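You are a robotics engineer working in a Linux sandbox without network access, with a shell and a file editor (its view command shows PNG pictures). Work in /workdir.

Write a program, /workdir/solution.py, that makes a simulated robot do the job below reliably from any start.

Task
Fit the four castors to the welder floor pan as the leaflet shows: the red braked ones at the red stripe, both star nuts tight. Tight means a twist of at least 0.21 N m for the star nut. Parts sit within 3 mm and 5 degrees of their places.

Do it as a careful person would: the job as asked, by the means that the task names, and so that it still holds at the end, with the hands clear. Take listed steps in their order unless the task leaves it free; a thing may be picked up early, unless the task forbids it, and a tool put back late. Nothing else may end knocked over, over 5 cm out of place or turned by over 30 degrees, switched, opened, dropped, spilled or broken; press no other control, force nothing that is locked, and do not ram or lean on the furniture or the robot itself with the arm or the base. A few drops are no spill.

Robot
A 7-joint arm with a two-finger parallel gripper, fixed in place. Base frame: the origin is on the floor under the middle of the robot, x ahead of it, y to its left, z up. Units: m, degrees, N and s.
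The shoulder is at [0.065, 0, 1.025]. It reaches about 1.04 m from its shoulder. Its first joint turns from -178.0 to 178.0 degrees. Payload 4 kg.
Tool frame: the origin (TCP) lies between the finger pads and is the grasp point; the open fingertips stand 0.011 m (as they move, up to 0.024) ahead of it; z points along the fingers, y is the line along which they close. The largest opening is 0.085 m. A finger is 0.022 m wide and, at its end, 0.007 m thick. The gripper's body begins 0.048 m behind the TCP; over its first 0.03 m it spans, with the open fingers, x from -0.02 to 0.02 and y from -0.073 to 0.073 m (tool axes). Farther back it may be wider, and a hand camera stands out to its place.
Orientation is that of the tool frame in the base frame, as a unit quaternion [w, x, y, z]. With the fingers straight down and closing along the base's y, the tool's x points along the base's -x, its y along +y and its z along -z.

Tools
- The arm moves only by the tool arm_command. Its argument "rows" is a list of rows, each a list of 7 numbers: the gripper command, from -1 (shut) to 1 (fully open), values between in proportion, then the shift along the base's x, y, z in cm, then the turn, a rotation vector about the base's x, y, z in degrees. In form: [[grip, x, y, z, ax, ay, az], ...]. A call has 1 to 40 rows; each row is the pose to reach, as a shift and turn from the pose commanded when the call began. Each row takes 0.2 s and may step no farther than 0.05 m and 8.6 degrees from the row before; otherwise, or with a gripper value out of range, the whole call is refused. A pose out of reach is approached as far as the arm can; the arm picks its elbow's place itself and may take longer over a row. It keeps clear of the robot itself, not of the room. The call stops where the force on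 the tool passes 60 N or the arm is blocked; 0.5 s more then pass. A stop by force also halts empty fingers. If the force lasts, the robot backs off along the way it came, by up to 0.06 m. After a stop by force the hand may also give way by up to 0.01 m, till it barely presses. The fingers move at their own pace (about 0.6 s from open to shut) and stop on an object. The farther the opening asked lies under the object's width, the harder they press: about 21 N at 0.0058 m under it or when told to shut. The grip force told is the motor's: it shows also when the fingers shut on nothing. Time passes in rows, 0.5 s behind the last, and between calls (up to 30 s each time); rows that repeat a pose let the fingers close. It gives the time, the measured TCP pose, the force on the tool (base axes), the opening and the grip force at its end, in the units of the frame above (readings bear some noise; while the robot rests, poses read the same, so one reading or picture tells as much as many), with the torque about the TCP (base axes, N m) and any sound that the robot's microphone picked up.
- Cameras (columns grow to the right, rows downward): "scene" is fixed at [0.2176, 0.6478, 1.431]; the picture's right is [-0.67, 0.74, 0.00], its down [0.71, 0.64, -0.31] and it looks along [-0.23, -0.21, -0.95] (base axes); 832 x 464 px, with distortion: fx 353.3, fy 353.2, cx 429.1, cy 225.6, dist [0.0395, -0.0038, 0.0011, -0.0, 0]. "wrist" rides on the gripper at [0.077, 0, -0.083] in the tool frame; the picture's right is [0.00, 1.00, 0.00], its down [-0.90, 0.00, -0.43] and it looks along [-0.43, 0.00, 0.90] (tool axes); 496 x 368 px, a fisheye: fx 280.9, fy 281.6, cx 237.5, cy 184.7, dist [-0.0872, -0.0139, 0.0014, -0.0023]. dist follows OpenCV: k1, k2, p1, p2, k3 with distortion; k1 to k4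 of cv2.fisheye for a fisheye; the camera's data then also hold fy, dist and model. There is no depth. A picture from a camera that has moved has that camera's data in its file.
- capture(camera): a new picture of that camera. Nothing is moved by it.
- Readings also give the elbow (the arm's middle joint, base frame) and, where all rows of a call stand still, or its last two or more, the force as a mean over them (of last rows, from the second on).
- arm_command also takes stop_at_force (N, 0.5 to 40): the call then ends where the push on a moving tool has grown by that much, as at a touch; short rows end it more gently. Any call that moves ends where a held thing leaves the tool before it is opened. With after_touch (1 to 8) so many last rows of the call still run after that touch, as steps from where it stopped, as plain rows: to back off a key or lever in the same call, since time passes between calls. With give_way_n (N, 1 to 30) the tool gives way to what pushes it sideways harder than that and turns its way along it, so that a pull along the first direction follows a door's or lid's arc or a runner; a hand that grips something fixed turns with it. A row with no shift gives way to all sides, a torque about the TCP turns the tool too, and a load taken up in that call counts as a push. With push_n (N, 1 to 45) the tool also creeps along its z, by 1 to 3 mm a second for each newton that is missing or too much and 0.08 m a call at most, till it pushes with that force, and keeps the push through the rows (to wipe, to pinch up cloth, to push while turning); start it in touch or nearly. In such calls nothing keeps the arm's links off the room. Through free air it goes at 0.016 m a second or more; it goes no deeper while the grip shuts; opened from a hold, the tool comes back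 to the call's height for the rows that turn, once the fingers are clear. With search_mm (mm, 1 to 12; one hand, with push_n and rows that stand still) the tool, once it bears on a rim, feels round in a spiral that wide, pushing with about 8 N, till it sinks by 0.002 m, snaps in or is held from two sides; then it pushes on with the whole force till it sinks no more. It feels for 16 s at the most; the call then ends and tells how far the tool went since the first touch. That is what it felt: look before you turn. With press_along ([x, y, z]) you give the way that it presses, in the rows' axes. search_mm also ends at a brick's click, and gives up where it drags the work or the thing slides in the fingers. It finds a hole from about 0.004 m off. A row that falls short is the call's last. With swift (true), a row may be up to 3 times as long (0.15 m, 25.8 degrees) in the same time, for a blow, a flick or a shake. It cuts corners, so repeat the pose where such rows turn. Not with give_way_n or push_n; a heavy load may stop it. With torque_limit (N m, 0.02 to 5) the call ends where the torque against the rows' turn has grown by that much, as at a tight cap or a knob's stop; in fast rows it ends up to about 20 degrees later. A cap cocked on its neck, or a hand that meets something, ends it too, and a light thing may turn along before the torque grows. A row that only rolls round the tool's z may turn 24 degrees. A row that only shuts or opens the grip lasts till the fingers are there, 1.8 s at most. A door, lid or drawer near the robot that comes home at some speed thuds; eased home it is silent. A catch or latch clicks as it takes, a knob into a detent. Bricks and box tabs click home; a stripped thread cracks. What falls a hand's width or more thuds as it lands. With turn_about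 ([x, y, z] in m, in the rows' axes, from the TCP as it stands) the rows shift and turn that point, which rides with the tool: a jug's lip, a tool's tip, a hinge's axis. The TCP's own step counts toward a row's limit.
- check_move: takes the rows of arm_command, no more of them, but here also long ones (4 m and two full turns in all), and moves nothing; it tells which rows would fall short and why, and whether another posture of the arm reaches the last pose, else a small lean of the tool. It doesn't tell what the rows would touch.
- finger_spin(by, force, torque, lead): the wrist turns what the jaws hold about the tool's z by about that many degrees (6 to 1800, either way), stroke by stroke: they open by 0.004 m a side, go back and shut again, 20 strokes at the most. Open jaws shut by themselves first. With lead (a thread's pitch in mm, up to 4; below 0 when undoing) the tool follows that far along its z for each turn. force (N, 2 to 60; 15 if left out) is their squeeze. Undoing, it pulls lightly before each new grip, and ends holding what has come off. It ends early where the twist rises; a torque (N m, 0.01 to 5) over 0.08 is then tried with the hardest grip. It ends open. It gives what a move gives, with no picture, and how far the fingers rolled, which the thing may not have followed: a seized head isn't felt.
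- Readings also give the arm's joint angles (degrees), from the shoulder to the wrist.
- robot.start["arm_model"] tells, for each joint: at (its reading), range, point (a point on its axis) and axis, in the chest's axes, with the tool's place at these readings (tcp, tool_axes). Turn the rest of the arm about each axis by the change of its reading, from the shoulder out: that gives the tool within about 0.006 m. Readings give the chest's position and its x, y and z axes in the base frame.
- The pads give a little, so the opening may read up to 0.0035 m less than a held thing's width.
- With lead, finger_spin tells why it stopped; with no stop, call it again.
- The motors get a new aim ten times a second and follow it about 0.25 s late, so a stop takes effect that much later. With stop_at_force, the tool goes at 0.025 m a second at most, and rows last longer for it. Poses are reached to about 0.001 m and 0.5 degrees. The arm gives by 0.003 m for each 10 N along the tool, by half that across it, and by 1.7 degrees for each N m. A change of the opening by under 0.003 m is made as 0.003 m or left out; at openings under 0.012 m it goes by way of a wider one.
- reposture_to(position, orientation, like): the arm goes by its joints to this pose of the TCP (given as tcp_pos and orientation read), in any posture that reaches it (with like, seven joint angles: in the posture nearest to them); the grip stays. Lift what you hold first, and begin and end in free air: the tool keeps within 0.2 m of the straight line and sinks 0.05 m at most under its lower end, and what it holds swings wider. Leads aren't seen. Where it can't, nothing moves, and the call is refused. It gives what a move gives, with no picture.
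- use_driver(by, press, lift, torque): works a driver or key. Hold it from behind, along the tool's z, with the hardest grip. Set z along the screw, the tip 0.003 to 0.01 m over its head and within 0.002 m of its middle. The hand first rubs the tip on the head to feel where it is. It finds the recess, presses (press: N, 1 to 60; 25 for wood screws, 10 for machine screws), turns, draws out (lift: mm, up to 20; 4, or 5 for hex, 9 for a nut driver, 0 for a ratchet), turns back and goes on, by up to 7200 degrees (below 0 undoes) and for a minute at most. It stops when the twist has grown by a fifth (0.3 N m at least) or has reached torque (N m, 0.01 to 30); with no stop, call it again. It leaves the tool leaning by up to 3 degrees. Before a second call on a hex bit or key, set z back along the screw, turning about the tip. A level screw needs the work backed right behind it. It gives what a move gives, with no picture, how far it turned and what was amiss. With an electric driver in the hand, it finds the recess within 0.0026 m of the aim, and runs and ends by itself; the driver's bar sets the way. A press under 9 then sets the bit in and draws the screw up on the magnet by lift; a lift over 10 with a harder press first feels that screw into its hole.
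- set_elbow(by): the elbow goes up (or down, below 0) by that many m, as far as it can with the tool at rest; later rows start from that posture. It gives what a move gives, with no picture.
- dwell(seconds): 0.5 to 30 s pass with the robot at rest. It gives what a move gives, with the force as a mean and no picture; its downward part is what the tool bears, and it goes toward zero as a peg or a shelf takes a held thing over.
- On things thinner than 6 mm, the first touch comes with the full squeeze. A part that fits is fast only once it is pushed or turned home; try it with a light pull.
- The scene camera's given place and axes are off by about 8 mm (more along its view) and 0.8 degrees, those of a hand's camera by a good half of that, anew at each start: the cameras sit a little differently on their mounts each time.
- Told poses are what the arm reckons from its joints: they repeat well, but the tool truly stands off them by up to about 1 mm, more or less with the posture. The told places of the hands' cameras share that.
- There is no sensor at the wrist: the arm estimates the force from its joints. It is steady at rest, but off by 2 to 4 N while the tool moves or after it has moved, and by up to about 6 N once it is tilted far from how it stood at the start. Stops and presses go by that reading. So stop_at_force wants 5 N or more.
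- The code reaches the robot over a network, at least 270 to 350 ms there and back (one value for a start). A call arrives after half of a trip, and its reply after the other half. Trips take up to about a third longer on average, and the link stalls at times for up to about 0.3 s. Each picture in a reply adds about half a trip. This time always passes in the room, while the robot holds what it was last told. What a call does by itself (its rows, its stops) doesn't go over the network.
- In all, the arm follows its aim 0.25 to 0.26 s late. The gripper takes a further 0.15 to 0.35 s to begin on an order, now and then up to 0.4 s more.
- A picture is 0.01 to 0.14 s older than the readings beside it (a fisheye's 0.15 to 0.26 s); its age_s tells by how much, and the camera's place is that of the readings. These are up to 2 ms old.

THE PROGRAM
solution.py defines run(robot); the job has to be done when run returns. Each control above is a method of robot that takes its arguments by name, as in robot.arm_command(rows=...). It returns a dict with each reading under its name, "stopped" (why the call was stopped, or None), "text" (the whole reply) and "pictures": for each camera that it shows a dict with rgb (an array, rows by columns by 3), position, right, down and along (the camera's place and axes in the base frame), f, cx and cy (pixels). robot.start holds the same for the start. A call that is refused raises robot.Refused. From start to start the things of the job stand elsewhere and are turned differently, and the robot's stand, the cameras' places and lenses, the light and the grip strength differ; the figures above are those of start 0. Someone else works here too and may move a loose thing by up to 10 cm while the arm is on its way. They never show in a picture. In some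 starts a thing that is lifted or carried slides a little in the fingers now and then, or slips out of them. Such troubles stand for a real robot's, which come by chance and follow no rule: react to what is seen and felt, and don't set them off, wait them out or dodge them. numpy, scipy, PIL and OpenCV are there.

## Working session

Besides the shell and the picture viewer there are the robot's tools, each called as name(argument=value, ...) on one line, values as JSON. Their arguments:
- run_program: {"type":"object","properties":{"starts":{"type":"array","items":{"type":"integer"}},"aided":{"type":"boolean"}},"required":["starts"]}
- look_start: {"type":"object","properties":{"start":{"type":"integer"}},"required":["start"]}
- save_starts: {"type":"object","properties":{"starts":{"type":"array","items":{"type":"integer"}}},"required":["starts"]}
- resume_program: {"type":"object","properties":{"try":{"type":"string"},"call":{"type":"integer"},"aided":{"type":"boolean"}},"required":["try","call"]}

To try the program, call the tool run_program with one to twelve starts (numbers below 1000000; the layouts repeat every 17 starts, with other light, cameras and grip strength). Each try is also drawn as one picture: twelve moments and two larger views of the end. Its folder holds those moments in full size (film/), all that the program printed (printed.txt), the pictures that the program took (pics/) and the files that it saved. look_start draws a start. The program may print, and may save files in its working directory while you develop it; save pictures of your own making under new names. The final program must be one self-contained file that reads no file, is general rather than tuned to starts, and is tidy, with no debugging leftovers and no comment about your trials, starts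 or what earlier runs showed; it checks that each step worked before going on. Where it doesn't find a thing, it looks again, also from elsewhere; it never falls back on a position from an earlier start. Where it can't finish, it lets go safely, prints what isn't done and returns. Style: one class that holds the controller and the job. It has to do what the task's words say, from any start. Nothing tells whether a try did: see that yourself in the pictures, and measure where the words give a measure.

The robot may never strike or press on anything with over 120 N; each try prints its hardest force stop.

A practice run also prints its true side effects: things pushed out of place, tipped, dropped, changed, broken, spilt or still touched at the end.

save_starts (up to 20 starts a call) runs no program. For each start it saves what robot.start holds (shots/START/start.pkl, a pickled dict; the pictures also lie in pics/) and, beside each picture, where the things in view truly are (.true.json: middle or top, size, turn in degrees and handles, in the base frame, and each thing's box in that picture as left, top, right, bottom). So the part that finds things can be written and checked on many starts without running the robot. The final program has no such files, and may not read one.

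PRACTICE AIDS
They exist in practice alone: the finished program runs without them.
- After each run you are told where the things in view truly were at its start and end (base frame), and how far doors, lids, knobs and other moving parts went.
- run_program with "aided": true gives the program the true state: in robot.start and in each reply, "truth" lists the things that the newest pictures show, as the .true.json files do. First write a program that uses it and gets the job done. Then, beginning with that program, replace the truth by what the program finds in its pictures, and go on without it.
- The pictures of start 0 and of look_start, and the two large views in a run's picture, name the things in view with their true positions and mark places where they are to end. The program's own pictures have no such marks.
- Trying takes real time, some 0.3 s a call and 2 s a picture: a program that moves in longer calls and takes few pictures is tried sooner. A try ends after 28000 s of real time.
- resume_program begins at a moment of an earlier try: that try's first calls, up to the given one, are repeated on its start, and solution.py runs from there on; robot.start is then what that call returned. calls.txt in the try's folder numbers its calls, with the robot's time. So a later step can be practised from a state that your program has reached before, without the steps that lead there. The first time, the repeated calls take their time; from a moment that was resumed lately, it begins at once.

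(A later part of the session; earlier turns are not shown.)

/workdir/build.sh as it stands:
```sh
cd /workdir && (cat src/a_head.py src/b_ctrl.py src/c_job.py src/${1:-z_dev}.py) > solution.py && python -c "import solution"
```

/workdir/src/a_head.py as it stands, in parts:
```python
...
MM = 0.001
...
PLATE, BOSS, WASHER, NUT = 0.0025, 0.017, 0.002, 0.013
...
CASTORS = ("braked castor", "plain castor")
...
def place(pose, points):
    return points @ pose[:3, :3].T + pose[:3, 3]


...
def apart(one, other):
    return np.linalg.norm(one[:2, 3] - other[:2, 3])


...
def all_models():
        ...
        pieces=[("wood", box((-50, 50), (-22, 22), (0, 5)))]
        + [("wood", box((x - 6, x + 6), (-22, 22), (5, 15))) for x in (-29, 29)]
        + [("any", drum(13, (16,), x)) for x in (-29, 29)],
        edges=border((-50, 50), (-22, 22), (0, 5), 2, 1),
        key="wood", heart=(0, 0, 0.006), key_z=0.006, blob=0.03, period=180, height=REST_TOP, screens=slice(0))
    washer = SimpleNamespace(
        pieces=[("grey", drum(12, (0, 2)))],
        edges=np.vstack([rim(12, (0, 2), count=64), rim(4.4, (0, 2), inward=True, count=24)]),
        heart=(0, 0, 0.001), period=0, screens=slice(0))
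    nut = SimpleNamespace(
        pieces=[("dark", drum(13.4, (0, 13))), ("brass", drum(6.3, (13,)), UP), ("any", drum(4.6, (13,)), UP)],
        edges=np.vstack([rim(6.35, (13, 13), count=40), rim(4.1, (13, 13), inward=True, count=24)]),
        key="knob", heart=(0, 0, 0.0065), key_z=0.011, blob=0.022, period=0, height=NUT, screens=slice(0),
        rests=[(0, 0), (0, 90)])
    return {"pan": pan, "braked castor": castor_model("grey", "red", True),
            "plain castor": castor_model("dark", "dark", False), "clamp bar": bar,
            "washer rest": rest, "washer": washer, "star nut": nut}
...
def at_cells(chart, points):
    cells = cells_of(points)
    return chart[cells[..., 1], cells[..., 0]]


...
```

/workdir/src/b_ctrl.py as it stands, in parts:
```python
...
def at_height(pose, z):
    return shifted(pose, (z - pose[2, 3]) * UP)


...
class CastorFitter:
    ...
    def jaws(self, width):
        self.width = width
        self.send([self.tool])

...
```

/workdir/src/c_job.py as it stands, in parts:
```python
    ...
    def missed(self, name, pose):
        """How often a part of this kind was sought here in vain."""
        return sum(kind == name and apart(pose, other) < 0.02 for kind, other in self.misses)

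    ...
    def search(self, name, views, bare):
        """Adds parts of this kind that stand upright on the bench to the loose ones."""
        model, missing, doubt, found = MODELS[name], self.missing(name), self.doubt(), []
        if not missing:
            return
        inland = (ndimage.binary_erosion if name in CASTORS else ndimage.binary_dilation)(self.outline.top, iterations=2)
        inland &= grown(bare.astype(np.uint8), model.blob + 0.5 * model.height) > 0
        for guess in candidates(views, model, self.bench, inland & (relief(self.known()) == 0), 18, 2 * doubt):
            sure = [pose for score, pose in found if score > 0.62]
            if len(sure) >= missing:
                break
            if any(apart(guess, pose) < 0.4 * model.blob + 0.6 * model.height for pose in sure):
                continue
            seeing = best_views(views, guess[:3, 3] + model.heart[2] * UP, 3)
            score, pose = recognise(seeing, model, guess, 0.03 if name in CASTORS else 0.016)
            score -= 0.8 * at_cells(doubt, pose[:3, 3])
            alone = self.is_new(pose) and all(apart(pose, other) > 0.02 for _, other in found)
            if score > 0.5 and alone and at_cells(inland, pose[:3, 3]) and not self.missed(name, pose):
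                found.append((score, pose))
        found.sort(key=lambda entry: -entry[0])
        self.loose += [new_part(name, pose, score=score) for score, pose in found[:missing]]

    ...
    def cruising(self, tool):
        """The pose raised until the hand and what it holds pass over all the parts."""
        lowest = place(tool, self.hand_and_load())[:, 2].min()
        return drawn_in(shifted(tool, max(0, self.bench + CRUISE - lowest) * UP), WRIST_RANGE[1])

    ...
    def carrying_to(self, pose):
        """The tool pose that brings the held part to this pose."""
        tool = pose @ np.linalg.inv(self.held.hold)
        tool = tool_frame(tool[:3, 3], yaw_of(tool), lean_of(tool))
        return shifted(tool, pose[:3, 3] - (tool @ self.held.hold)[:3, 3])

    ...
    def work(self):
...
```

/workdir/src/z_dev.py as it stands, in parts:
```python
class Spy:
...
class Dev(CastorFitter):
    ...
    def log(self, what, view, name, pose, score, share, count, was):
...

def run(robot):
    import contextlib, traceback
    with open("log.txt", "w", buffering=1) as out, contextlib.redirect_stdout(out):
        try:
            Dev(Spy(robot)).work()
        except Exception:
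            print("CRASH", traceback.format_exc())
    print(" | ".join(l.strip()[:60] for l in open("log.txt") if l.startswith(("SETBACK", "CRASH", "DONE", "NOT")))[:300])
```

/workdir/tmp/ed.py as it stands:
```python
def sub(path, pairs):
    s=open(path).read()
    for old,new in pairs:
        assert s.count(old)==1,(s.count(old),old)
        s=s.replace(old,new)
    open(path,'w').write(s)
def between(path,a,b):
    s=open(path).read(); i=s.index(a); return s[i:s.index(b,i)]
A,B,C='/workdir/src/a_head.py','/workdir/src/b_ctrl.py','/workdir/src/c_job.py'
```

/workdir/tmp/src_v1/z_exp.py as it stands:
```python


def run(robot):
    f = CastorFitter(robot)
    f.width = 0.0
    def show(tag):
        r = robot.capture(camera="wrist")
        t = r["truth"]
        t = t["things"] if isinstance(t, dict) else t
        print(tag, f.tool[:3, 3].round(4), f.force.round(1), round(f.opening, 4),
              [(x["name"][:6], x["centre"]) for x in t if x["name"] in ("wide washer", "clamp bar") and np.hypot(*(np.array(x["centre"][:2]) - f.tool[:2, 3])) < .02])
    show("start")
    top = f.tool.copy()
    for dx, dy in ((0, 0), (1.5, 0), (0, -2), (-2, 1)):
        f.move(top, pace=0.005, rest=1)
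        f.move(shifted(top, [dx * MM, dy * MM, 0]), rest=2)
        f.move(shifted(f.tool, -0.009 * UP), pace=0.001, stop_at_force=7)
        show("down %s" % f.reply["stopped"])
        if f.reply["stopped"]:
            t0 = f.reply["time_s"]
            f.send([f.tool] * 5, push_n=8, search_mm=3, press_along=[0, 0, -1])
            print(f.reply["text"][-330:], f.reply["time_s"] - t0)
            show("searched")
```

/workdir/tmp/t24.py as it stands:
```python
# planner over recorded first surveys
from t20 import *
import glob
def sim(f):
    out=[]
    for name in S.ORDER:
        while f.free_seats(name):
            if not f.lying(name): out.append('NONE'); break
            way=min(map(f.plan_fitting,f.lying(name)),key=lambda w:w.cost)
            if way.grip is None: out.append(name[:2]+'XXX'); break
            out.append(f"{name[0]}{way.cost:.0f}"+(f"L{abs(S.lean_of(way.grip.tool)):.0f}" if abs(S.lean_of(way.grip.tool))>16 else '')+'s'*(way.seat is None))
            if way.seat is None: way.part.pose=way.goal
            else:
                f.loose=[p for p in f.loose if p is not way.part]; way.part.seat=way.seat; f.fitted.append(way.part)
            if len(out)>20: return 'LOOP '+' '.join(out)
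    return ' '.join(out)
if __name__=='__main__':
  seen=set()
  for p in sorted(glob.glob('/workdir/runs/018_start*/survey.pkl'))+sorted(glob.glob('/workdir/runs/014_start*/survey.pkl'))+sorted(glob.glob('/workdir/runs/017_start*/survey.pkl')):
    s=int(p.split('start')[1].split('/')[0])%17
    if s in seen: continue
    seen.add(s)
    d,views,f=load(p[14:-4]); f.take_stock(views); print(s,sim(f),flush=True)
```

```bash
cd /workdir/tmp && python - <<'E'
from ed import *
sub(A,[('heart=(0, 0, 0.001), period=0, screens=slice(0))','key="grey", heart=(0, 0, 0.001), period=0, height=WASHER, screens=slice(0))')])
sub(C,[('''            if score > 0.5 and alone and at_cells(inland, pose[:3, 3]) and not self.missed(name, pose):''','''            likely = score > (0.5 if name in CASTORS else 0.42) and not self.missed(name, pose)
            if likely and alone and at_cells(inland, pose[:3, 3]):''')])
E
cd .. && sh build.sh && cd tmp && (OMP_NUM_THREADS=1 timeout 570 python t24.py > o1.txt 2>&1 & OMP_NUM_THREADS=1 python t30.py > o2.txt 2>&1; wait; cat o1.txt o2.txt)
```

```text
0 b1 b5s b0 p0 p1 c1 c1 w4 w4 s1 s1
1 b0 b3 p0 p1 c2 c2 w4 w4 s1 s1
2 b0 b0 p0 p1 c2 c6 w3 w4 s1 s1
3 b1 b5s b3L30 p2 p7L25s p1 c2 c7s c3L20 w3 w5 s1 s2
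4 b0 b3 p0 p0 c1 c2 w4 w4 s1 s1
5 b0 b1 p0 p1 c2 c4L20 w4 w4 s1 s1
6 b0 b1 p0 p2L25 c1 c2 w3 w3 s1 s1
7 b0 b1 p0 p1 c1 c2 w4 w4 s1 s1
8 b0 b0 p0 p1 c1 c1 w4 w5 s1 s2
9 b1 b3L25 p1 p7L35s p0 c1 c3 w4 w5 s1 s2L20
10 b0 b0 p0 p3L30 c1 c1 w4 w4 s1 s1
11 b0 b1 p1 p5s p0 c1 c1 w2 w4 s1 s1
13 b1 b1 p5s p0 p7L20s p0 c1 c4 w3 w4 s1 s1
14 b0 b0 p0 p1 c1 c2 w4 w4 s1 s1
15 b1 b6L20s b1 p0 p8L35s p0 c1 c1 w4 w4 s1 s1
16 b0 b2 p0 p3L20 c1 c2 w4 w4 s1 s1
braked castor 24 min [ 0.31  0.37  0.11  0.   60.  ] p10 [  0.33   0.65   0.14   0.05 104.9 ] max [  0.52   0.93   0.65   0.98 153.  ]
NO plain castor 24 min [-0.33  0.    0.    0.    0.  ] p10 [-0.3   0.15  0.76  0.    5.3 ] max [ 0.05  0.64  2.07  0.   37.  ]
NO clamp bar 24 min [-0.32  0.07  0.14  0.    8.  ] p10 [-0.31  0.11  0.29  0.   12.6 ] max [-0.15  0.2   1.67  0.   31.  ]
plain castor 23 min [ 0.46  0.54  0.06  0.01 86.  ] p10 [ 0.51  0.56  0.16  0.02 86.8 ] max [  0.77   0.84   0.48   0.84 136.  ]
clamp bar 23 min [ 0.56  0.57  0.02  0.01 99.  ] p10 [  0.62   0.59   0.14   0.04 103.4 ] max [  0.68   0.8    0.95   6.01 140.  ]
NO washer 23 min [-0.25  0.22  0.05  0.   19.  ] p10 [-0.2   0.24  0.4   0.   20.8 ] max [-0.07  0.52  1.79  0.   46.  ]
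washer 19 min [ 0.53  0.59  0.13  0.   52.  ] p10 [ 0.54  0.65  0.21  0.   57.2 ] max [ 0.66  0.92  0.99  0.   81.  ]
NO star nut 19 min [-0.26  0.05  0.22  0.    3.  ] p10 [-0.24  0.06  0.3   0.    4.  ] max [-0.05  0.25  1.46  0.   16.  ]
star nut 30 min [ 0.59  0.67  0.06  0.   43.  ] p10 [ 0.67  0.75  0.1   0.   48.  ] max [ 0.83  1.    0.63  0.   64.  ]
```

```bash
cd /workdir && python - <<'E'
s=open('src/z_dev.py').read()
s=s[:s.index('def run(robot)')]+'''class Drop(Dev):
    drops = {}

    def tighten(self, nut):
        nut.tight = True

    def skimming(self, poses):
        out = super().skimming(poses)
        return [at_height(p, min(p[2, 3] + 0.012 * (k + 1), max(p[2, 3], self.cruising(p)[2, 3]))) for k, p in enumerate(out)] if HIGH(self) and self.doomed else out

    def pick(self, part, grip):
        import random
        self.rng = getattr(self, "rng", None) or random.Random(int(self.pan[0, 3] * 1e6))
        super().pick(part, grip)
        self.doomed = self.drops.get(part.name, 0) < (2 if part.name in CASTORS else 1)

    def lift(self, part, hold):
        self.doomed = False
        super().lift(part, hold)

    def line_up(self, seat, entry):
        if self.doomed:
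            self.doomed_at = self.rng.uniform(0.15, 1.0) * apart(self.tool, self.carrying_to(self.pan @ seat))
            self.doomed_from = self.tool
        super().line_up(seat, entry)

    def send(self, poses, widths=None, **options):
        if self.held and getattr(self, "doomed", False) and getattr(self, "doomed_at", None):
            far = [k for k, p in enumerate(poses) if apart(p, self.doomed_from) > self.doomed_at - 0.005]
            if far:
                k = far[0]
                poses = poses[:k + 2] + poses[:k + 2][-1:] * 2
                name, self.doomed_at, self.doomed = self.held.name, None, False
                self.drops[name] = self.drops.get(name, 0) + 1
                super().send(poses, [0.0] * max(k - 2, 0) + [self.opening + 0.004] * 40)
                print("DROP", name, "height", round(((self.tool @ self.held.hold)[2, 3] - self.bench) / MM), "in pan", (place(np.linalg.inv(self.pan), self.tool[:3, 3])[:2] / MM).round())
                self.jaws(0.0)
                raise RuntimeError("dropped")
        super().send(poses, widths, **options)


def HIGH(f):
    return int(f.pan[0, 3] * 1e5) % 2


MOST_SETBACKS = 22


def run(robot):
    import contextlib, traceback
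    with open("log.txt", "w", buffering=1) as out, contextlib.redirect_stdout(out):
        try:
            Drop(Spy(robot)).work()
        except Exception:
            print("CRASH", traceback.format_exc())
    print(" | ".join(l.strip()[8:50] for l in open("log.txt") if l.startswith(("SETBACK", "CRASH")) and "dropped" not in l)[:200], open("log.txt").readlines()[-1][:60])
'''
open('src/z_exp.py','w').write(s)
E
sh build.sh z_exp
```

```text
(no output)
```

run_program(starts=[46,47,48,49,50,52], aided=true)

```text
start 46: the program ran to its end; ended at 156 s after 71 calls; force stops 0; side effects: none; picture: runs/023_start46/film.png
truly, at the start (base frame, m): welder floor pan middle [0.379, 0.41, 0.756], turned -39.0 degrees; braked castor middle [0.438, 0.185, 0.732], turned 179.0 degrees; braked castor middle [0.118, 0.446, 0.732], turned -50.0 degrees; clamp bar middle [0.042, 0.509, 0.739], turned -8.0 degrees; wide washer middle [0.191, 0.364, 0.746], turned -35.0 degrees; plain castor middle [0.145, 0.585, 0.732], turned -106.0 degrees; plain castor middle [0.582, 0.306, 0.732], turned 6.0 degrees; clamp bar middle [0.452, 0.062, 0.739], turned -91.0 degrees; wide washer middle [0.239, 0.33, 0.746], turned -35.0 degrees; star nut middle [0.107, 0.347, 0.736], turned -130.0 degrees; star nut middle [0.312, 0.211, 0.736], turned -161.0 degrees; braked castor wheel middle [0.127, 0.435, 0.771], turned to -0.0 degrees (shut 0.0, open 360.0); braked castor fork middle [0.122, 0.442, 0.752], turned to 0.0 degrees (shut 0.0, open 360.0); braked castor pedal middle [0.14, 0.42, 0.742], turned to -0.0 degrees (shut 0.0, open 24.0); plain castor wheel middle [0.141, 0.572, 0.771], turned to -0.0 degrees (shut 0.0, open 360.0); plain castor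 fork middle [0.143, 0.58, 0.752], turned to 0.0 degrees (shut 0.0, open 360.0)
truly, at the end (base frame, m): welder floor pan middle [0.379, 0.41, 0.756], turned -39.0 degrees; braked castor middle [0.345, 0.267, 0.754], turned -160.0 degrees; braked castor middle [0.118, 0.446, 0.732], turned -50.0 degrees; clamp bar middle [0.042, 0.509, 0.739], turned -8.0 degrees; wide washer middle [0.191, 0.364, 0.746], turned -35.0 degrees; plain castor middle [0.145, 0.585, 0.732], turned -106.0 degrees; plain castor middle [0.582, 0.306, 0.732], turned 6.0 degrees; clamp bar middle [0.452, 0.062, 0.739], turned -91.0 degrees; wide washer middle [0.239, 0.33, 0.746], turned -35.0 degrees; star nut middle [0.107, 0.347, 0.736], turned -130.0 degrees; star nut middle [0.312, 0.211, 0.736], turned -161.0 degrees; braked castor fork middle [0.334, 0.283, 0.75], turned to -3.4 degrees (shut 0.0, open 360.0); braked castor pedal middle [0.31, 0.264, 0.75], turned to 0.2 degrees (shut 0.0, open 24.0); braked castor wheel middle [0.319, 0.297, 0.746], turned to 83.2 degrees (shut 0.0, open 360.0); washer rest middle [0.215, 0.347, 0.737], turned -35.0 degrees; braked castor pedal middle [0.14, 0.42, 0.742], turned to -0.0 degrees (shut 0.0, open 24.0)
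truly, parts that move: braked castor wheel turns from 0 (shut) to 360 (open) degrees: -0 at the start, -0 to 83.2 on the way, 83.2 at the end; braked castor fork turns from 0 (shut) to 360 (open) degrees: 0 at the start, -3.4 to 0 on the way, -3.4 at the end; braked castor pedal turns from 0 (shut) to 24 (open) degrees: -0 at the start, -0 to 0.2 on the way, 0.2 at the end; plain castor wheel turns from 0 (shut) to 360 (open) degrees: -0 at the start, -0 to -0 on the way, -0 at the end; plain castor fork turns from 0 (shut) to 360 (open) degrees: 0 at the start, 0 to 0 on the way, 0 at the end; braked castor wheel turns from 0 (shut) to 360 (open) degrees: -0 at the start, -0 to -0 on the way, -0 at the end; braked castor wheel turns from 0 (shut) to 360 (open) degrees: -0 at the start, -0 to -0 on the way, -0 at the end; braked castor pedal turns from 0 (shut) to 24 (open) degrees: -0 at the start, -0 to -0 on the way, -0 at the end
aceback (most recent call last):

start 47: the program ran to its end; ended at 149 s after 70 calls; force stops 0; side effects: none; picture: runs/023_start47/film.png
truly, at the start (base frame, m): welder floor pan middle [0.399, 0.557, 0.756], turned -48.0 degrees; braked castor middle [0.519, 0.277, 0.732], turned -17.0 degrees; braked castor middle [0.188, 0.602, 0.732], turned 142.0 degrees; clamp bar middle [0.083, 0.63, 0.739], turned -155.0 degrees; wide washer middle [0.236, 0.427, 0.746], turned -37.0 degrees; plain castor middle [0.234, 0.717, 0.732], turned -23.0 degrees; plain castor middle [0.669, 0.506, 0.732], turned -23.0 degrees; clamp bar middle [0.429, 0.19, 0.739], turned 81.0 degrees; wide washer middle [0.282, 0.392, 0.746], turned -37.0 degrees; star nut middle [0.158, 0.49, 0.736], turned -52.0 degrees; star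 nut middle [0.426, 0.344, 0.736], turned -155.0 degrees; braked castor wheel middle [0.177, 0.611, 0.771], turned to -0.0 degrees (shut 0.0, open 360.0); braked castor fork middle [0.184, 0.605, 0.752], turned to 0.0 degrees (shut 0.0, open 360.0); braked castor pedal middle [0.161, 0.623, 0.742], turned to -0.0 degrees (shut 0.0, open 24.0); brass outlet guide middle [0.017, 0.735, 0.746], turned 45.0 degrees; grooved feed roll middle [-0.042, 0.771, 0.736], turned -45.0 degrees
truly, at the end (base frame, m): welder floor pan middle [0.399, 0.557, 0.756], turned -48.0 degrees; braked castor middle [0.463, 0.418, 0.754], turned 20.0 degrees; braked castor middle [0.188, 0.602, 0.732], turned 142.0 degrees; clamp bar middle [0.083, 0.63, 0.739], turned -155.0 degrees; wide washer middle [0.236, 0.427, 0.746], turned -37.0 degrees; plain castor middle [0.234, 0.717, 0.732], turned -23.0 degrees; plain castor middle [0.669, 0.506, 0.732], turned -23.0 degrees; clamp bar middle [0.429, 0.19, 0.739], turned 81.0 degrees; wide washer middle [0.282, 0.392, 0.746], turned -37.0 degrees; star nut middle [0.158, 0.49, 0.736], turned -52.0 degrees; star nut middle [0.426, 0.344, 0.736], turned -155.0 degrees; braked castor fork middle [0.474, 0.402, 0.75], turned to -4.1 degrees (shut 0.0, open 360.0); braked castor wheel middle [0.489, 0.387, 0.746], turned to 92.0 degrees (shut 0.0, open 360.0); braked castor pedal middle [0.498, 0.421, 0.75], turned to 0.2 degrees (shut 0.0, open 24.0); plain castor wheel middle [0.682, 0.5, 0.771], turned to -0.0 degrees (shut 0.0, open 360.0); plain castor fork middle [0.673, 0.504, 0.752], turned to 0.0 degrees (shut 0.0, open 360.0)
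truly, parts that move: braked castor wheel turns from 0 (shut) to 360 (open) degrees: -0 at the start, -0 to 92 on the way, 92 at the end; braked castor fork turns from 0 (shut) to 360 (open) degrees: 0 at the start, -4.1 to 6.2 on the way, -4.1 at the end; braked castor pedal turns from 0 (shut) to 24 (open) degrees: -0 at the start, -0 to 0.3 on the way, 0.2 at the end; plain castor wheel turns from 0 (shut) to 360 (open) degrees: -0 at the start, -0 to -0 on the way, -0 at the end; plain castor fork turns from 0 (shut) to 360 (open) degrees: 0 at the start, 0 to 0 on the way, 0 at the end; plain castor wheel turns from 0 (shut) to 360 (open) degrees: -0 at the start, -0 to -0 on the way, -0 at the end; plain castor wheel turns from 0 (shut) to 360 (open) degrees: -0 at the start, -0 to -0 on the way, -0 at the end; braked castor wheel turns from 0 (shut) to 360 (open) degrees: -0 at the start, -0 to -0 on the way, -0 at the end
aceback (most recent call last):

start 48: the program ran to its end; ended at 143 s after 70 calls; force stops 0; side effects: none; picture: runs/023_start48/film.png
truly, at the start (base frame, m): welder floor pan middle [0.318, 0.459, 0.756], turned 47.0 degrees; braked castor middle [0.381, 0.278, 0.732], turned -49.0 degrees; braked castor middle [0.099, 0.533, 0.732], turned -77.0 degrees; clamp bar middle [0.175, 0.702, 0.739], turned 59.0 degrees; wide washer middle [0.203, 0.317, 0.746], turned -49.0 degrees; plain castor middle [0.176, 0.59, 0.732], turned 29.0 degrees; plain castor middle [0.498, 0.203, 0.732], turned 21.0 degrees; clamp bar middle [0.507, 0.338, 0.739], turned 140.0 degrees; wide washer middle [0.241, 0.273, 0.746], turned -49.0 degrees; star nut middle [0.131, 0.391, 0.736], turned 145.0 degrees; star nut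 middle [0.303, 0.23, 0.736], turned 77.0 degrees; braked castor wheel middle [0.102, 0.519, 0.771], turned to -0.0 degrees (shut 0.0, open 360.0); braked castor fork middle [0.1, 0.528, 0.752], turned to 0.0 degrees (shut 0.0, open 360.0); braked castor pedal middle [0.106, 0.5, 0.742], turned to -0.0 degrees (shut 0.0, open 24.0); brass outlet guide middle [-0.019, 0.629, 0.746], turned 45.0 degrees; grooved feed roll middle [-0.078, 0.665, 0.736], turned -45.0 degrees
truly, at the end (base frame, m): welder floor pan middle [0.318, 0.459, 0.756], turned 47.0 degrees; braked castor middle [0.381, 0.278, 0.732], turned -49.0 degrees; braked castor middle [0.242, 0.514, 0.752], turned -95.0 degrees; clamp bar middle [0.175, 0.702, 0.739], turned 59.0 degrees; wide washer middle [0.203, 0.317, 0.746], turned -49.0 degrees; plain castor middle [0.176, 0.59, 0.732], turned 29.0 degrees; plain castor middle [0.498, 0.203, 0.732], turned 21.0 degrees; clamp bar middle [0.507, 0.338, 0.739], turned 140.0 degrees; wide washer middle [0.241, 0.273, 0.746], turned -49.0 degrees; star nut middle [0.131, 0.391, 0.736], turned 145.0 degrees; star nut middle [0.303, 0.23, 0.736], turned 77.0 degrees; braked castor wheel middle [0.241, 0.5, 0.791], turned to 1.6 degrees (shut 0.0, open 360.0); braked castor fork middle [0.242, 0.509, 0.772], turned to 2.0 degrees (shut 0.0, open 360.0); braked castor pedal middle [0.24, 0.48, 0.762], turned to -0.0 degrees (shut 0.0, open 24.0); plain castor wheel middle [0.188, 0.597, 0.771], turned to -0.0 degrees (shut 0.0, open 360.0); plain castor fork middle [0.18, 0.593, 0.752], turned to 0.0 degrees (shut 0.0, open 360.0)
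truly, parts that move: braked castor wheel turns from 0 (shut) to 360 (open) degrees: -0 at the start, -0 to 1.6 on the way, 1.6 at the end; braked castor fork turns from 0 (shut) to 360 (open) degrees: 0 at the start, 0 to 2 on the way, 2 at the end; braked castor pedal turns from 0 (shut) to 24 (open) degrees: -0 at the start, -0 to -0 on the way, -0 at the end; plain castor wheel turns from 0 (shut) to 360 (open) degrees: -0 at the start, -0 to -0 on the way, -0 at the end; braked castor wheel turns from 0 (shut) to 360 (open) degrees: -0 at the start, -0 to -0 on the way, -0 at the end; braked castor wheel turns from 0 (shut) to 360 (open) degrees: -0 at the start, -0 to -0 on the way, -0 at the end; plain castor fork turns from 0 (shut) to 360 (open) degrees: 0 at the start, 0 to 0 on the way, 0 at the end; braked castor wheel turns from 0 (shut) to 360 (open) degrees: 1.6 at the start, 1.6 to 1.6 on the way, 1.6 at the end
aceback (most recent call last):

start 49: the program ran to its end; ended at 146 s after 70 calls; force stops 0; side effects: none; picture: runs/023_start49/film.png
truly, at the start (base frame, m): welder floor pan middle [0.354, 0.534, 0.756], turned -46.0 degrees; braked castor middle [0.489, 0.307, 0.732], turned 21.0 degrees; braked castor middle [0.206, 0.771, 0.732], turned 153.0 degrees; clamp bar middle [0.103, 0.621, 0.739], turned -80.0 degrees; wide washer middle [0.243, 0.403, 0.746], turned -62.0 degrees; plain castor middle [0.29, 0.814, 0.732], turned 140.0 degrees; plain castor middle [0.535, 0.416, 0.732], turned -168.0 degrees; clamp bar middle [0.456, 0.233, 0.739], turned 41.0 degrees; wide washer middle [0.27, 0.352, 0.746], turned -62.0 degrees; star nut middle [0.101, 0.501, 0.736], turned -123.0 degrees; star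 nut middle [0.363, 0.282, 0.736], turned -27.0 degrees; washer rest middle [0.257, 0.378, 0.737], turned -62.0 degrees; braked castor wheel middle [0.502, 0.312, 0.771], turned to -0.0 degrees (shut 0.0, open 360.0); braked castor fork middle [0.494, 0.309, 0.752], turned to 0.0 degrees (shut 0.0, open 360.0); plain castor wheel middle [0.521, 0.413, 0.771], turned to -0.0 degrees (shut 0.0, open 360.0); braked castor pedal middle [0.521, 0.319, 0.742], turned to -0.0 degrees (shut 0.0, open 24.0)
truly, at the end (base frame, m): welder floor pan middle [0.354, 0.534, 0.756], turned -46.0 degrees; braked castor middle [0.432, 0.434, 0.752], turned 30.0 degrees; braked castor middle [0.206, 0.771, 0.732], turned 153.0 degrees; clamp bar middle [0.103, 0.621, 0.739], turned -80.0 degrees; wide washer middle [0.243, 0.403, 0.746], turned -62.0 degrees; plain castor middle [0.29, 0.814, 0.732], turned 140.0 degrees; plain castor middle [0.535, 0.416, 0.732], turned -168.0 degrees; clamp bar middle [0.456, 0.233, 0.739], turned 41.0 degrees; wide washer middle [0.27, 0.352, 0.746], turned -62.0 degrees; star nut middle [0.101, 0.501, 0.736], turned -123.0 degrees; star nut middle [0.363, 0.282, 0.736], turned -27.0 degrees; braked castor wheel middle [0.444, 0.442, 0.791], turned to 1.0 degrees (shut 0.0, open 360.0); braked castor fork middle [0.436, 0.437, 0.772], turned to 3.1 degrees (shut 0.0, open 360.0); braked castor pedal middle [0.461, 0.453, 0.762], turned to -0.0 degrees (shut 0.0, open 24.0); plain castor wheel middle [0.521, 0.413, 0.771], turned to -0.0 degrees (shut 0.0, open 360.0); plain castor fork middle [0.53, 0.415, 0.752], turned to 0.0 degrees (shut 0.0, open 360.0)
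truly, parts that move: braked castor wheel turns from 0 (shut) to 360 (open) degrees: -0 at the start, -0 to 1 on the way, 1 at the end; braked castor fork turns from 0 (shut) to 360 (open) degrees: 0 at the start, 0 to 3.1 on the way, 3.1 at the end; plain castor wheel turns from 0 (shut) to 360 (open) degrees: -0 at the start, -0 to -0 on the way, -0 at the end; braked castor pedal turns from 0 (shut) to 24 (open) degrees: -0 at the start, -0 to -0 on the way, -0 at the end; plain castor fork turns from 0 (shut) to 360 (open) degrees: 0 at the start, 0 to 0 on the way, 0 at the end; braked castor wheel turns from 0 (shut) to 360 (open) degrees: -0 at the start, -0 to -0 on the way, -0 at the end; braked castor wheel turns from 0 (shut) to 360 (open) degrees: -0 at the start, -0 to -0 on the way, -0 at the end; braked castor wheel turns from 0 (shut) to 360 (open) degrees: 1 at the start, 1 to 1 on the way, 1 at the end
aceback (most recent call last):

start 50: the program ran to its end; ended at 158 s after 77 calls; force stops 0; side effects: none; picture: runs/023_start50/film.png
truly, at the start (base frame, m): welder floor pan middle [0.404, 0.449, 0.756], turned 43.0 degrees; braked castor middle [0.432, 0.25, 0.732], turned 164.0 degrees; braked castor middle [0.215, 0.597, 0.732], turned -118.0 degrees; clamp bar middle [0.053, 0.538, 0.739], turned 64.0 degrees; wide washer middle [0.168, 0.411, 0.746], turned -31.0 degrees; plain castor middle [0.257, 0.732, 0.732], turned -131.0 degrees; plain castor middle [0.609, 0.363, 0.732], turned -164.0 degrees; clamp bar middle [0.497, 0.164, 0.739], turned -75.0 degrees; wide washer middle [0.218, 0.382, 0.746], turned -31.0 degrees; star nut middle [0.082, 0.419, 0.736], turned 68.0 degrees; star nut middle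 [0.285, 0.169, 0.736], turned -149.0 degrees; braked castor wheel middle [0.418, 0.253, 0.771], turned to -0.0 degrees (shut 0.0, open 360.0); braked castor fork middle [0.427, 0.251, 0.752], turned to 0.0 degrees (shut 0.0, open 360.0); braked castor pedal middle [0.399, 0.259, 0.742], turned to -0.0 degrees (shut 0.0, open 24.0); plain castor wheel middle [0.596, 0.359, 0.771], turned to -0.0 degrees (shut 0.0, open 360.0); plain castor fork middle [0.605, 0.361, 0.752], turned to 0.0 degrees (shut 0.0, open 360.0)
truly, at the end (base frame, m): welder floor pan middle [0.404, 0.449, 0.756], turned 43.0 degrees; braked castor middle [0.432, 0.25, 0.732], turned 164.0 degrees; braked castor middle [0.361, 0.353, 0.758], turned -15.0 degrees; clamp bar middle [0.053, 0.538, 0.739], turned 64.0 degrees; wide washer middle [0.168, 0.411, 0.746], turned -31.0 degrees; plain castor middle [0.257, 0.732, 0.732], turned -131.0 degrees; plain castor middle [0.609, 0.363, 0.732], turned -164.0 degrees; clamp bar middle [0.497, 0.164, 0.739], turned -75.0 degrees; wide washer middle [0.218, 0.382, 0.746], turned -31.0 degrees; star nut middle [0.082, 0.419, 0.736], turned 68.0 degrees; star nut middle [0.285, 0.169, 0.736], turned -149.0 degrees; braked castor wheel middle [0.382, 0.345, 0.793], turned to 16.0 degrees (shut 0.0, open 360.0); braked castor fork middle [0.37, 0.349, 0.776], turned to -10.1 degrees (shut 0.0, open 360.0); braked castor wheel middle [0.418, 0.253, 0.771], turned to -0.0 degrees (shut 0.0, open 360.0); braked castor pedal middle [0.399, 0.259, 0.742], turned to -0.0 degrees (shut 0.0, open 24.0); braked castor fork middle [0.427, 0.251, 0.752], turned to 0.0 degrees (shut 0.0, open 360.0)
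truly, parts that move: braked castor wheel turns from 0 (shut) to 360 (open) degrees: -0 at the start, -0.1 to 16 on the way, 16 at the end; braked castor fork turns from 0 (shut) to 360 (open) degrees: 0 at the start, -10.1 to 0.3 on the way, -10.1 at the end; braked castor pedal turns from 0 (shut) to 24 (open) degrees: -0 at the start, -0 to 0.1 on the way, -0 at the end; plain castor wheel turns from 0 (shut) to 360 (open) degrees: -0 at the start, -0 to -0 on the way, -0 at the end; plain castor fork turns from 0 (shut) to 360 (open) degrees: 0 at the start, 0 to 0 on the way, 0 at the end; braked castor wheel turns from 0 (shut) to 360 (open) degrees: -0 at the start, -0 to -0 on the way, -0 at the end; braked castor wheel turns from 0 (shut) to 360 (open) degrees: -0 at the start, -0 to -0 on the way, -0 at the end; braked castor wheel turns from 0 (shut) to 360 (open) degrees: -0.1 at the start, -0.1 to -0.1 on the way, -0.1 at the end
aceback (most recent call last):

start 52: the program ran to its end; ended at 152 s after 72 calls; force stops 0; side effects: none; picture: runs/023_start52/film.png
truly, at the start (base frame, m): welder floor pan middle [0.311, 0.513, 0.756], turned -49.0 degrees; braked castor middle [0.438, 0.366, 0.732], turned -150.0 degrees; braked castor middle [0.068, 0.612, 0.732], turned -106.0 degrees; clamp bar middle [0.169, 0.707, 0.739], turned 52.0 degrees; wide washer middle [0.179, 0.387, 0.746], turned -36.0 degrees; plain castor middle [0.242, 0.741, 0.732], turned -124.0 degrees; plain castor middle [0.514, 0.407, 0.732], turned 20.0 degrees; clamp bar middle [0.441, 0.194, 0.739], turned 179.0 degrees; wide washer middle [0.225, 0.353, 0.746], turned -36.0 degrees; star nut middle [0.083, 0.443, 0.736], turned 51.0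 degrees; star nut middle [0.388, 0.28, 0.736], turned -24.0 degrees; braked castor wheel middle [0.426, 0.359, 0.771], turned to -0.0 degrees (shut 0.0, open 360.0); braked castor fork middle [0.434, 0.363, 0.752], turned to 0.0 degrees (shut 0.0, open 360.0); braked castor pedal middle [0.408, 0.349, 0.742], turned to -0.0 degrees (shut 0.0, open 24.0); plain castor wheel middle [0.528, 0.412, 0.771], turned to -0.0 degrees (shut 0.0, open 360.0); plain castor fork middle [0.519, 0.409, 0.752], turned to 0.0 degrees (shut 0.0, open 360.0)
truly, at the end (base frame, m): welder floor pan middle [0.311, 0.513, 0.756], turned -49.0 degrees; braked castor middle [0.43, 0.395, 0.751], turned 128.0 degrees; braked castor middle [0.068, 0.612, 0.732], turned -106.0 degrees; clamp bar middle [0.169, 0.707, 0.739], turned 52.0 degrees; wide washer middle [0.179, 0.387, 0.746], turned -36.0 degrees; plain castor middle [0.242, 0.741, 0.732], turned -124.0 degrees; plain castor middle [0.514, 0.407, 0.732], turned 20.0 degrees; clamp bar middle [0.441, 0.194, 0.739], turned 179.0 degrees; wide washer middle [0.225, 0.353, 0.746], turned -36.0 degrees; star nut middle [0.083, 0.443, 0.736], turned 51.0 degrees; star nut middle [0.388, 0.28, 0.736], turned -24.0 degrees; braked castor wheel middle [0.399, 0.388, 0.776], turned to -88.4 degrees (shut 0.0, open 360.0); braked castor fork middle [0.416, 0.389, 0.763], turned to -3.5 degrees (shut 0.0, open 360.0); braked castor pedal middle [0.404, 0.418, 0.759], turned to 0.1 degrees (shut 0.0, open 24.0); plain castor wheel middle [0.528, 0.412, 0.771], turned to -0.0 degrees (shut 0.0, open 360.0); plain castor fork middle [0.519, 0.409, 0.752], turned to 0.0 degrees (shut 0.0, open 360.0)
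truly, parts that move: braked castor wheel turns from 0 (shut) to 360 (open) degrees: -0 at the start, -88.4 to 0.1 on the way, -88.4 at the end; braked castor fork turns from 0 (shut) to 360 (open) degrees: 0 at the start, -3.5 to 0.2 on the way, -3.5 at the end; braked castor pedal turns from 0 (shut) to 24 (open) degrees: -0 at the start, -0 to 0.1 on the way, 0.1 at the end; plain castor wheel turns from 0 (shut) to 360 (open) degrees: -0 at the start, -0 to -0 on the way, -0 at the end; plain castor fork turns from 0 (shut) to 360 (open) degrees: 0 at the start, 0 to 0 on the way, 0 at the end; braked castor wheel turns from 0 (shut) to 360 (open) degrees: -0 at the start, -0 to -0 on the way, -0 at the end; braked castor wheel turns from 0 (shut) to 360 (open) degrees: -0 at the start, -0 to -0 on the way, -0 at the end; plain castor wheel turns from 0 (shut) to 360 (open) degrees: -0 at the start, -0 to -0 on the way, -0 at the end
aceback (most recent call last):
```

```bash
cd /workdir && grep -v "^  [0-9]" runs/023_start46/log.txt | tail -22 | cut -c1-170; grep -h "^DROP\|^INSP" runs/023_start*/log.txt | cut -c1-120
```

```text
DROP braked castor height 100 in pan [  19. -102.]
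SETBACK 94 dropped
stock 3 [('braked', np.float64(0.67)), ('plain ', np.float64(0.69)), ('plain ', np.float64(0.67)), ('washer', np.float64(0.81)), ('star n', np.float64(0.57)), ('star n', 
INSPECT 4 t155 braked sc 0.84 askew True tilt 117 foot -8 err [-1.   0.2 -1.6] true tilt 102
CRASH Traceback (most recent call last):
  File "solution.py", line 1675, in run
    Drop(Spy(robot)).work()
    ~~~~~~~~~~~~~~~~~~~~~^^
  File "solution.py", line 1554, in work
    self.attempt(step)
    ~~~~~~~~~~~~^^^^^^
  File "solution.py", line 1535, in attempt
    step()
    ~~~~^^
  File "solution.py", line 1517, in recover
    self.hunt(name, views)
    ~~~~~~~~~^^^^^^^^^^^^^
  File "solution.py", line 1069, in hunt
    self.misses += [(name, guess)] * 2 * (found[-1].score < 0.55)
                   ~~~~~~~~~~~~~~~~~~~~^~~~~~~~~~~~~~~~~~~~~~~~~~
TypeError: can't multiply sequence by non-int of type 'numpy.bool'

DROP braked castor height 100 in pan [  19. -102.]
INSPECT 4 t155 braked sc 0.84 askew True tilt 117 foot -8 err [-1.   0.2 -1.6] true tilt 102
DROP braked castor height 101 in pan [115. -16.]
INSPECT 4 t148 braked sc 0.85 askew True tilt 111 foot -3 err [-1.4  0.8  0.4] true tilt 102
DROP braked castor height 100 in pan [-33.  20.]
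INSPECT 4 t143 braked sc 0.93 askew True tilt 0 foot 17 err [ 0.6 -0.8 -3. ] true tilt 0
DROP braked castor height 78 in pan [45. 24.]
INSPECT 4 t145 braked sc 0.91 askew True tilt 2 foot 16 err [-2.   0.4 -2. ] true tilt 0
DROP braked castor height 101 in pan [-90. -73.]
INSPECT 6 t158 braked sc 0.92 askew True tilt 8 foot 16 err [-0.6  0.2 -1. ] true tilt 13
DROP braked castor height 99 in pan [ 79. -36.]
INSPECT 4 t152 braked sc 0.88 askew True tilt 85 foot 12 err [-1.4 -1.2 -2.6] true tilt 51
```

```bash
cd /workdir/tmp && python - <<'E'
from ed import *
sub(C,[('''                self.misses += [(name, guess)] * 2 * (found[-1].score < 0.55)
''','''                if found[-1].score < 0.55:
                    self.misses += [(name, guess)] * 2
''')])
E
cd .. && wc -l src/*.py && grep -o "def [a-z_]*" src/c_job.py | sort | uniq -d
```

```text
  626 src/a_head.py
  288 src/b_ctrl.py
  645 src/c_job.py
   72 src/z_dev.py
  120 src/z_exp.py
 1751 total
```

```bash
cd /workdir && sh build.sh z_exp
```

```text
(no output)
```

run_program(starts=[46,52], aided=true)

```text
start 46: the program ran to its end; ended at 1721 s after 852 calls; force stops 0; side effects: none; picture: runs/024_start46/film.png
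truly, at the start (base frame, m): welder floor pan middle [0.379, 0.41, 0.756], turned -39.0 degrees; braked castor middle [0.438, 0.185, 0.732], turned 179.0 degrees; braked castor middle [0.118, 0.446, 0.732], turned -50.0 degrees; clamp bar middle [0.042, 0.509, 0.739], turned -8.0 degrees; wide washer middle [0.191, 0.364, 0.746], turned -35.0 degrees; plain castor middle [0.145, 0.585, 0.732], turned -106.0 degrees; plain castor middle [0.582, 0.306, 0.732], turned 6.0 degrees; clamp bar middle [0.452, 0.062, 0.739], turned -91.0 degrees; wide washer middle [0.239, 0.33, 0.746], turned -35.0 degrees; star nut middle [0.107, 0.347, 0.736], turned -130.0 degrees; star nut middle [0.312, 0.211, 0.736], turned -161.0 degrees; braked castor wheel middle [0.127, 0.435, 0.771], turned to -0.0 degrees (shut 0.0, open 360.0); braked castor fork middle [0.122, 0.442, 0.752], turned to 0.0 degrees (shut 0.0, open 360.0); braked castor pedal middle [0.14, 0.42, 0.742], turned to -0.0 degrees (shut 0.0, open 24.0); plain castor wheel middle [0.141, 0.572, 0.771], turned to -0.0 degrees (shut 0.0, open 360.0); plain castor fork middle [0.143, 0.58, 0.752], turned to 0.0 degrees (shut 0.0, open 360.0)
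truly, at the end (base frame, m): welder floor pan middle [0.379, 0.41, 0.756], turned -39.0 degrees; braked castor middle [0.267, 0.415, 0.752], turned -129.0 degrees; braked castor middle [0.349, 0.518, 0.752], turned 51.0 degrees; clamp bar middle [0.448, 0.353, 0.761], turned -38.0 degrees; wide washer middle [0.308, 0.467, 0.77], turned -78.0 degrees; plain castor middle [0.408, 0.303, 0.752], turned -129.0 degrees; plain castor middle [0.49, 0.406, 0.752], turned 51.0 degrees; clamp bar middle [0.308, 0.466, 0.761], turned -37.0 degrees; wide washer middle [0.236, 0.324, 0.746], turned -29.0 degrees; star nut middle [0.107, 0.347, 0.736], turned -130.0 degrees; star nut middle [0.312, 0.211, 0.736], turned -161.0 degrees; braked castor wheel middle [0.259, 0.403, 0.791], turned to -242.0 degrees (shut 0.0, open 360.0); braked castor fork middle [0.264, 0.41, 0.772], turned to 2.3 degrees (shut 0.0, open 360.0); braked castor pedal middle [0.247, 0.387, 0.762], turned to -0.0 degrees (shut 0.0, open 24.0); washer rest middle [0.213, 0.341, 0.737], turned -40.0 degrees; braked castor wheel middle [0.358, 0.529, 0.791], turned to -19.8 degrees (shut 0.0, open 360.0)
truly, parts that move: braked castor wheel turns from 0 (shut) to 360 (open) degrees: -0 at the start, -242 to 40.3 on the way, -242 at the end; braked castor fork turns from 0 (shut) to 360 (open) degrees: 0 at the start, -0.8 to 2.3 on the way, 2.3 at the end; braked castor pedal turns from 0 (shut) to 24 (open) degrees: -0 at the start, -0 to 0.2 on the way, -0 at the end; plain castor wheel turns from 0 (shut) to 360 (open) degrees: -0 at the start, -79.9 to 14.4 on the way, 14.3 at the end; plain castor fork turns from 0 (shut) to 360 (open) degrees: 0 at the start, -4.8 to 1.4 on the way, -1.4 at the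 end; braked castor wheel turns from 0 (shut) to 360 (open) degrees: -0 at the start, -0 to -0 on the way, -0 at the end; braked castor wheel turns from 0 (shut) to 360 (open) degrees: -0 at the start, -0 to -0 on the way, -0 at the end; braked castor wheel turns from 0 (shut) to 360 (open) degrees: -19.8 at the start, -19.8 to -19.8 on the way, -19.8 at the end
662 the plain castor is not where it was | 777 the plain castor could not be lifted ( | 1228 the fingers missed the washer | 1304 no washer can be reached | 1337 no washer can be reached | 1370 no was NOT DONE: fit a washer, fit a star nut, fit a star nut, tigh

start 52: the program ran to its end; ended at 1143 s after 635 calls; force stops 0; side effects: none; picture: runs/024_start52/film.png
truly, at the start (base frame, m): welder floor pan middle [0.311, 0.513, 0.756], turned -49.0 degrees; braked castor middle [0.438, 0.366, 0.732], turned -150.0 degrees; braked castor middle [0.068, 0.612, 0.732], turned -106.0 degrees; clamp bar middle [0.169, 0.707, 0.739], turned 52.0 degrees; wide washer middle [0.179, 0.387, 0.746], turned -36.0 degrees; plain castor middle [0.242, 0.741, 0.732], turned -124.0 degrees; plain castor middle [0.514, 0.407, 0.732], turned 20.0 degrees; clamp bar middle [0.441, 0.194, 0.739], turned 179.0 degrees; wide washer middle [0.225, 0.353, 0.746], turned -36.0 degrees; star nut middle [0.083, 0.443, 0.736], turned 51.0 degrees; star nut middle [0.388, 0.28, 0.736], turned -24.0 degrees; braked castor wheel middle [0.426, 0.359, 0.771], turned to -0.0 degrees (shut 0.0, open 360.0); braked castor fork middle [0.434, 0.363, 0.752], turned to 0.0 degrees (shut 0.0, open 360.0); braked castor pedal middle [0.408, 0.349, 0.742], turned to -0.0 degrees (shut 0.0, open 24.0); plain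 castor wheel middle [0.528, 0.412, 0.771], turned to -0.0 degrees (shut 0.0, open 360.0); plain castor fork middle [0.519, 0.409, 0.752], turned to 0.0 degrees (shut 0.0, open 360.0)
truly, at the end (base frame, m): welder floor pan middle [0.311, 0.513, 0.756], turned -49.0 degrees; braked castor middle [0.202, 0.537, 0.752], turned -139.0 degrees; braked castor middle [0.301, 0.623, 0.752], turned 41.0 degrees; clamp bar middle [0.251, 0.58, 0.761], turned -46.0 degrees; plain castor middle [0.321, 0.402, 0.752], turned -139.0 degrees; plain castor middle [0.42, 0.489, 0.752], turned 41.0 degrees; clamp bar middle [0.37, 0.445, 0.761], turned 133.0 degrees; wide washer middle [0.252, 0.581, 0.77], turned -19.0 degrees; star nut middle [0.37, 0.445, 0.785], turned 94.0 degrees; star nut middle [0.251, 0.58, 0.785], turned 31.0 degrees; plain castor wheel middle [0.31, 0.393, 0.791], turned to -0.1 degrees (shut 0.0, open 360.0); plain castor wheel middle [0.43, 0.499, 0.791], turned to -35.4 degrees (shut 0.0, open 360.0); plain castor fork middle [0.317, 0.399, 0.772], turned to 0.7 degrees (shut 0.0, open 360.0); plain castor fork middle [0.423, 0.492, 0.772], turned to 1.8 degrees (shut 0.0, open 360.0); braked castor wheel middle [0.191, 0.528, 0.791], turned to 3.4 degrees (shut 0.0, open 360.0); braked castor wheel middle [0.312, 0.633, 0.791], turned to 0.3 degrees (shut 0.0, open 360.0)
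truly, parts that move: braked castor wheel turns from 0 (shut) to 360 (open) degrees: -0 at the start, -0 to 19.7 on the way, 3.4 at the end; braked castor fork turns from 0 (shut) to 360 (open) degrees: 0 at the start, -6 to 3.7 on the way, 0.8 at the end; braked castor pedal turns from 0 (shut) to 24 (open) degrees: -0 at the start, -0 to -0 on the way, -0 at the end; plain castor wheel turns from 0 (shut) to 360 (open) degrees: -0 at the start, -35.6 to 0.1 on the way, 0.1 at the end; plain castor fork turns from 0 (shut) to 360 (open) degrees: 0 at the start, -0.3 to 5.7 on the way, 0.7 at the end; braked castor wheel turns from 0 (shut) to 360 (open) degrees: -0 at the start, -0 to -0 on the way, -0 at the end; braked castor wheel turns from 0 (shut) to 360 (open) degrees: -0 at the start, -0 to -0 on the way, -0 at the end; braked castor wheel turns from 0 (shut) to 360 (open) degrees: 3.3 at the start, 3.3 to 3.3 on the way, 3.3 at the end
 DONE
```

```bash
cd /workdir; cat > tmp/lg.sh <<'E'
for d in "$@"; do echo "== $d"; grep -v "^  [0-9]\|^felt\|^stock\| down: \| cost .* twists \|^SETBACK [0-9]* dropped" /workdir/runs/$d/log.txt | cut -c1-${W:-130}; done
E
sh tmp/lg.sh 024_start46 024_start52
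```

```text
== 024_start46
DROP braked castor height 69 in pan [-170. -110.]
DROP braked castor height 45 in pan [-62. -80.]
INSPECT 9 t237 braked sc 0.92 askew True tilt 51 foot -8 err [-0.2 -0.8 -3.1] true tilt 30
righting: cost 0.0 width 0.02 leans 0 0
INSPECT 10 t311 braked sc 0.73 askew False tilt 0 foot 0 err [0.  0.2 2.1] true tilt 0
DROP plain castor height 100 in pan [-19. -58.]
DROP plain castor height 100 in pan [130.  68.]
SETBACK 662 the plain castor is not where it was
INSPECT 43 t738 plain  sc 0.73 askew True tilt 10 foot 16 err [-0.6 -1.2 -2. ] true tilt 10
righting: cost 0.4 width 0.02 leans 0 0
  stop: 777 stopped in row 4: the held thing left the tool; the commanded pose is now the measured one
SETBACK 777 the plain castor could not be lifted (stopped in row 4: the held thing left the tool; the commanded pose is now the me
INSPECT 45 t851 plain  sc 0.71 askew True tilt 8 foot 23 err [-1.4 -0.6 -4. ] true tilt 29
righting: cost 0.1 width 0.02 leans -5 -5
INSPECT 46 t926 plain  sc 0.71 askew False tilt 0 foot 0 err [-1.6  0.2  2.1] true tilt 0
  sound: 1009 ['heard: thud']
DROP clamp bar height 100 in pan [-89.  -1.]
DROP washer height 105 in pan [ -40. -107.]
SETBACK 1228 the fingers missed the washer
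SETBACK 1304 no washer can be reached
SETBACK 1337 no washer can be reached
SETBACK 1370 no washer can be reached
SETBACK 1404 no washer can be reached
SETBACK 1438 no washer can be reached
SETBACK 1473 no washer can be reached
SETBACK 1508 no washer can be reached
SETBACK 1540 no washer can be reached
SETBACK 1576 no washer can be reached
SETBACK 1610 no washer can be reached
SETBACK 1644 no washer can be reached
SETBACK 1678 no washer can be reached
SETBACK 1711 no washer can be reached
NOT DONE: fit a washer, fit a star nut, fit a star nut, tighten a star nut, tighten a star nut
== 024_start52
DROP braked castor height 100 in pan [ -5. -55.]
INSPECT 4 t159 braked sc 0.92 askew True tilt 61 foot 12 err [-2.4 -1.8 -4.1] true tilt 0
righting: cost 0.0 width 0.02 leans 0 0
INSPECT 5 t236 braked sc 0.78 askew False tilt 0 foot 0 err [-1.6 -0.8 -0.2] true tilt 0
DROP braked castor height 81 in pan [-161.  -99.]
DROP plain castor height 93 in pan [141.  81.]
DROP plain castor height 100 in pan [110.  79.]
DROP clamp bar height 85 in pan [216. -94.]
DROP washer height 107 in pan [ -30. -114.]
  stop: 971 stopped in row 5: it sank and bears again, or is held from two sides; the commanded pose is now the measured o
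SEARCHED washer 5.4 stopped in row 5: it sank and bears again, or is held from two sides; the commanded pose is now the measured o
DROP star nut height 100 in pan [120. -64.]
DONE
```

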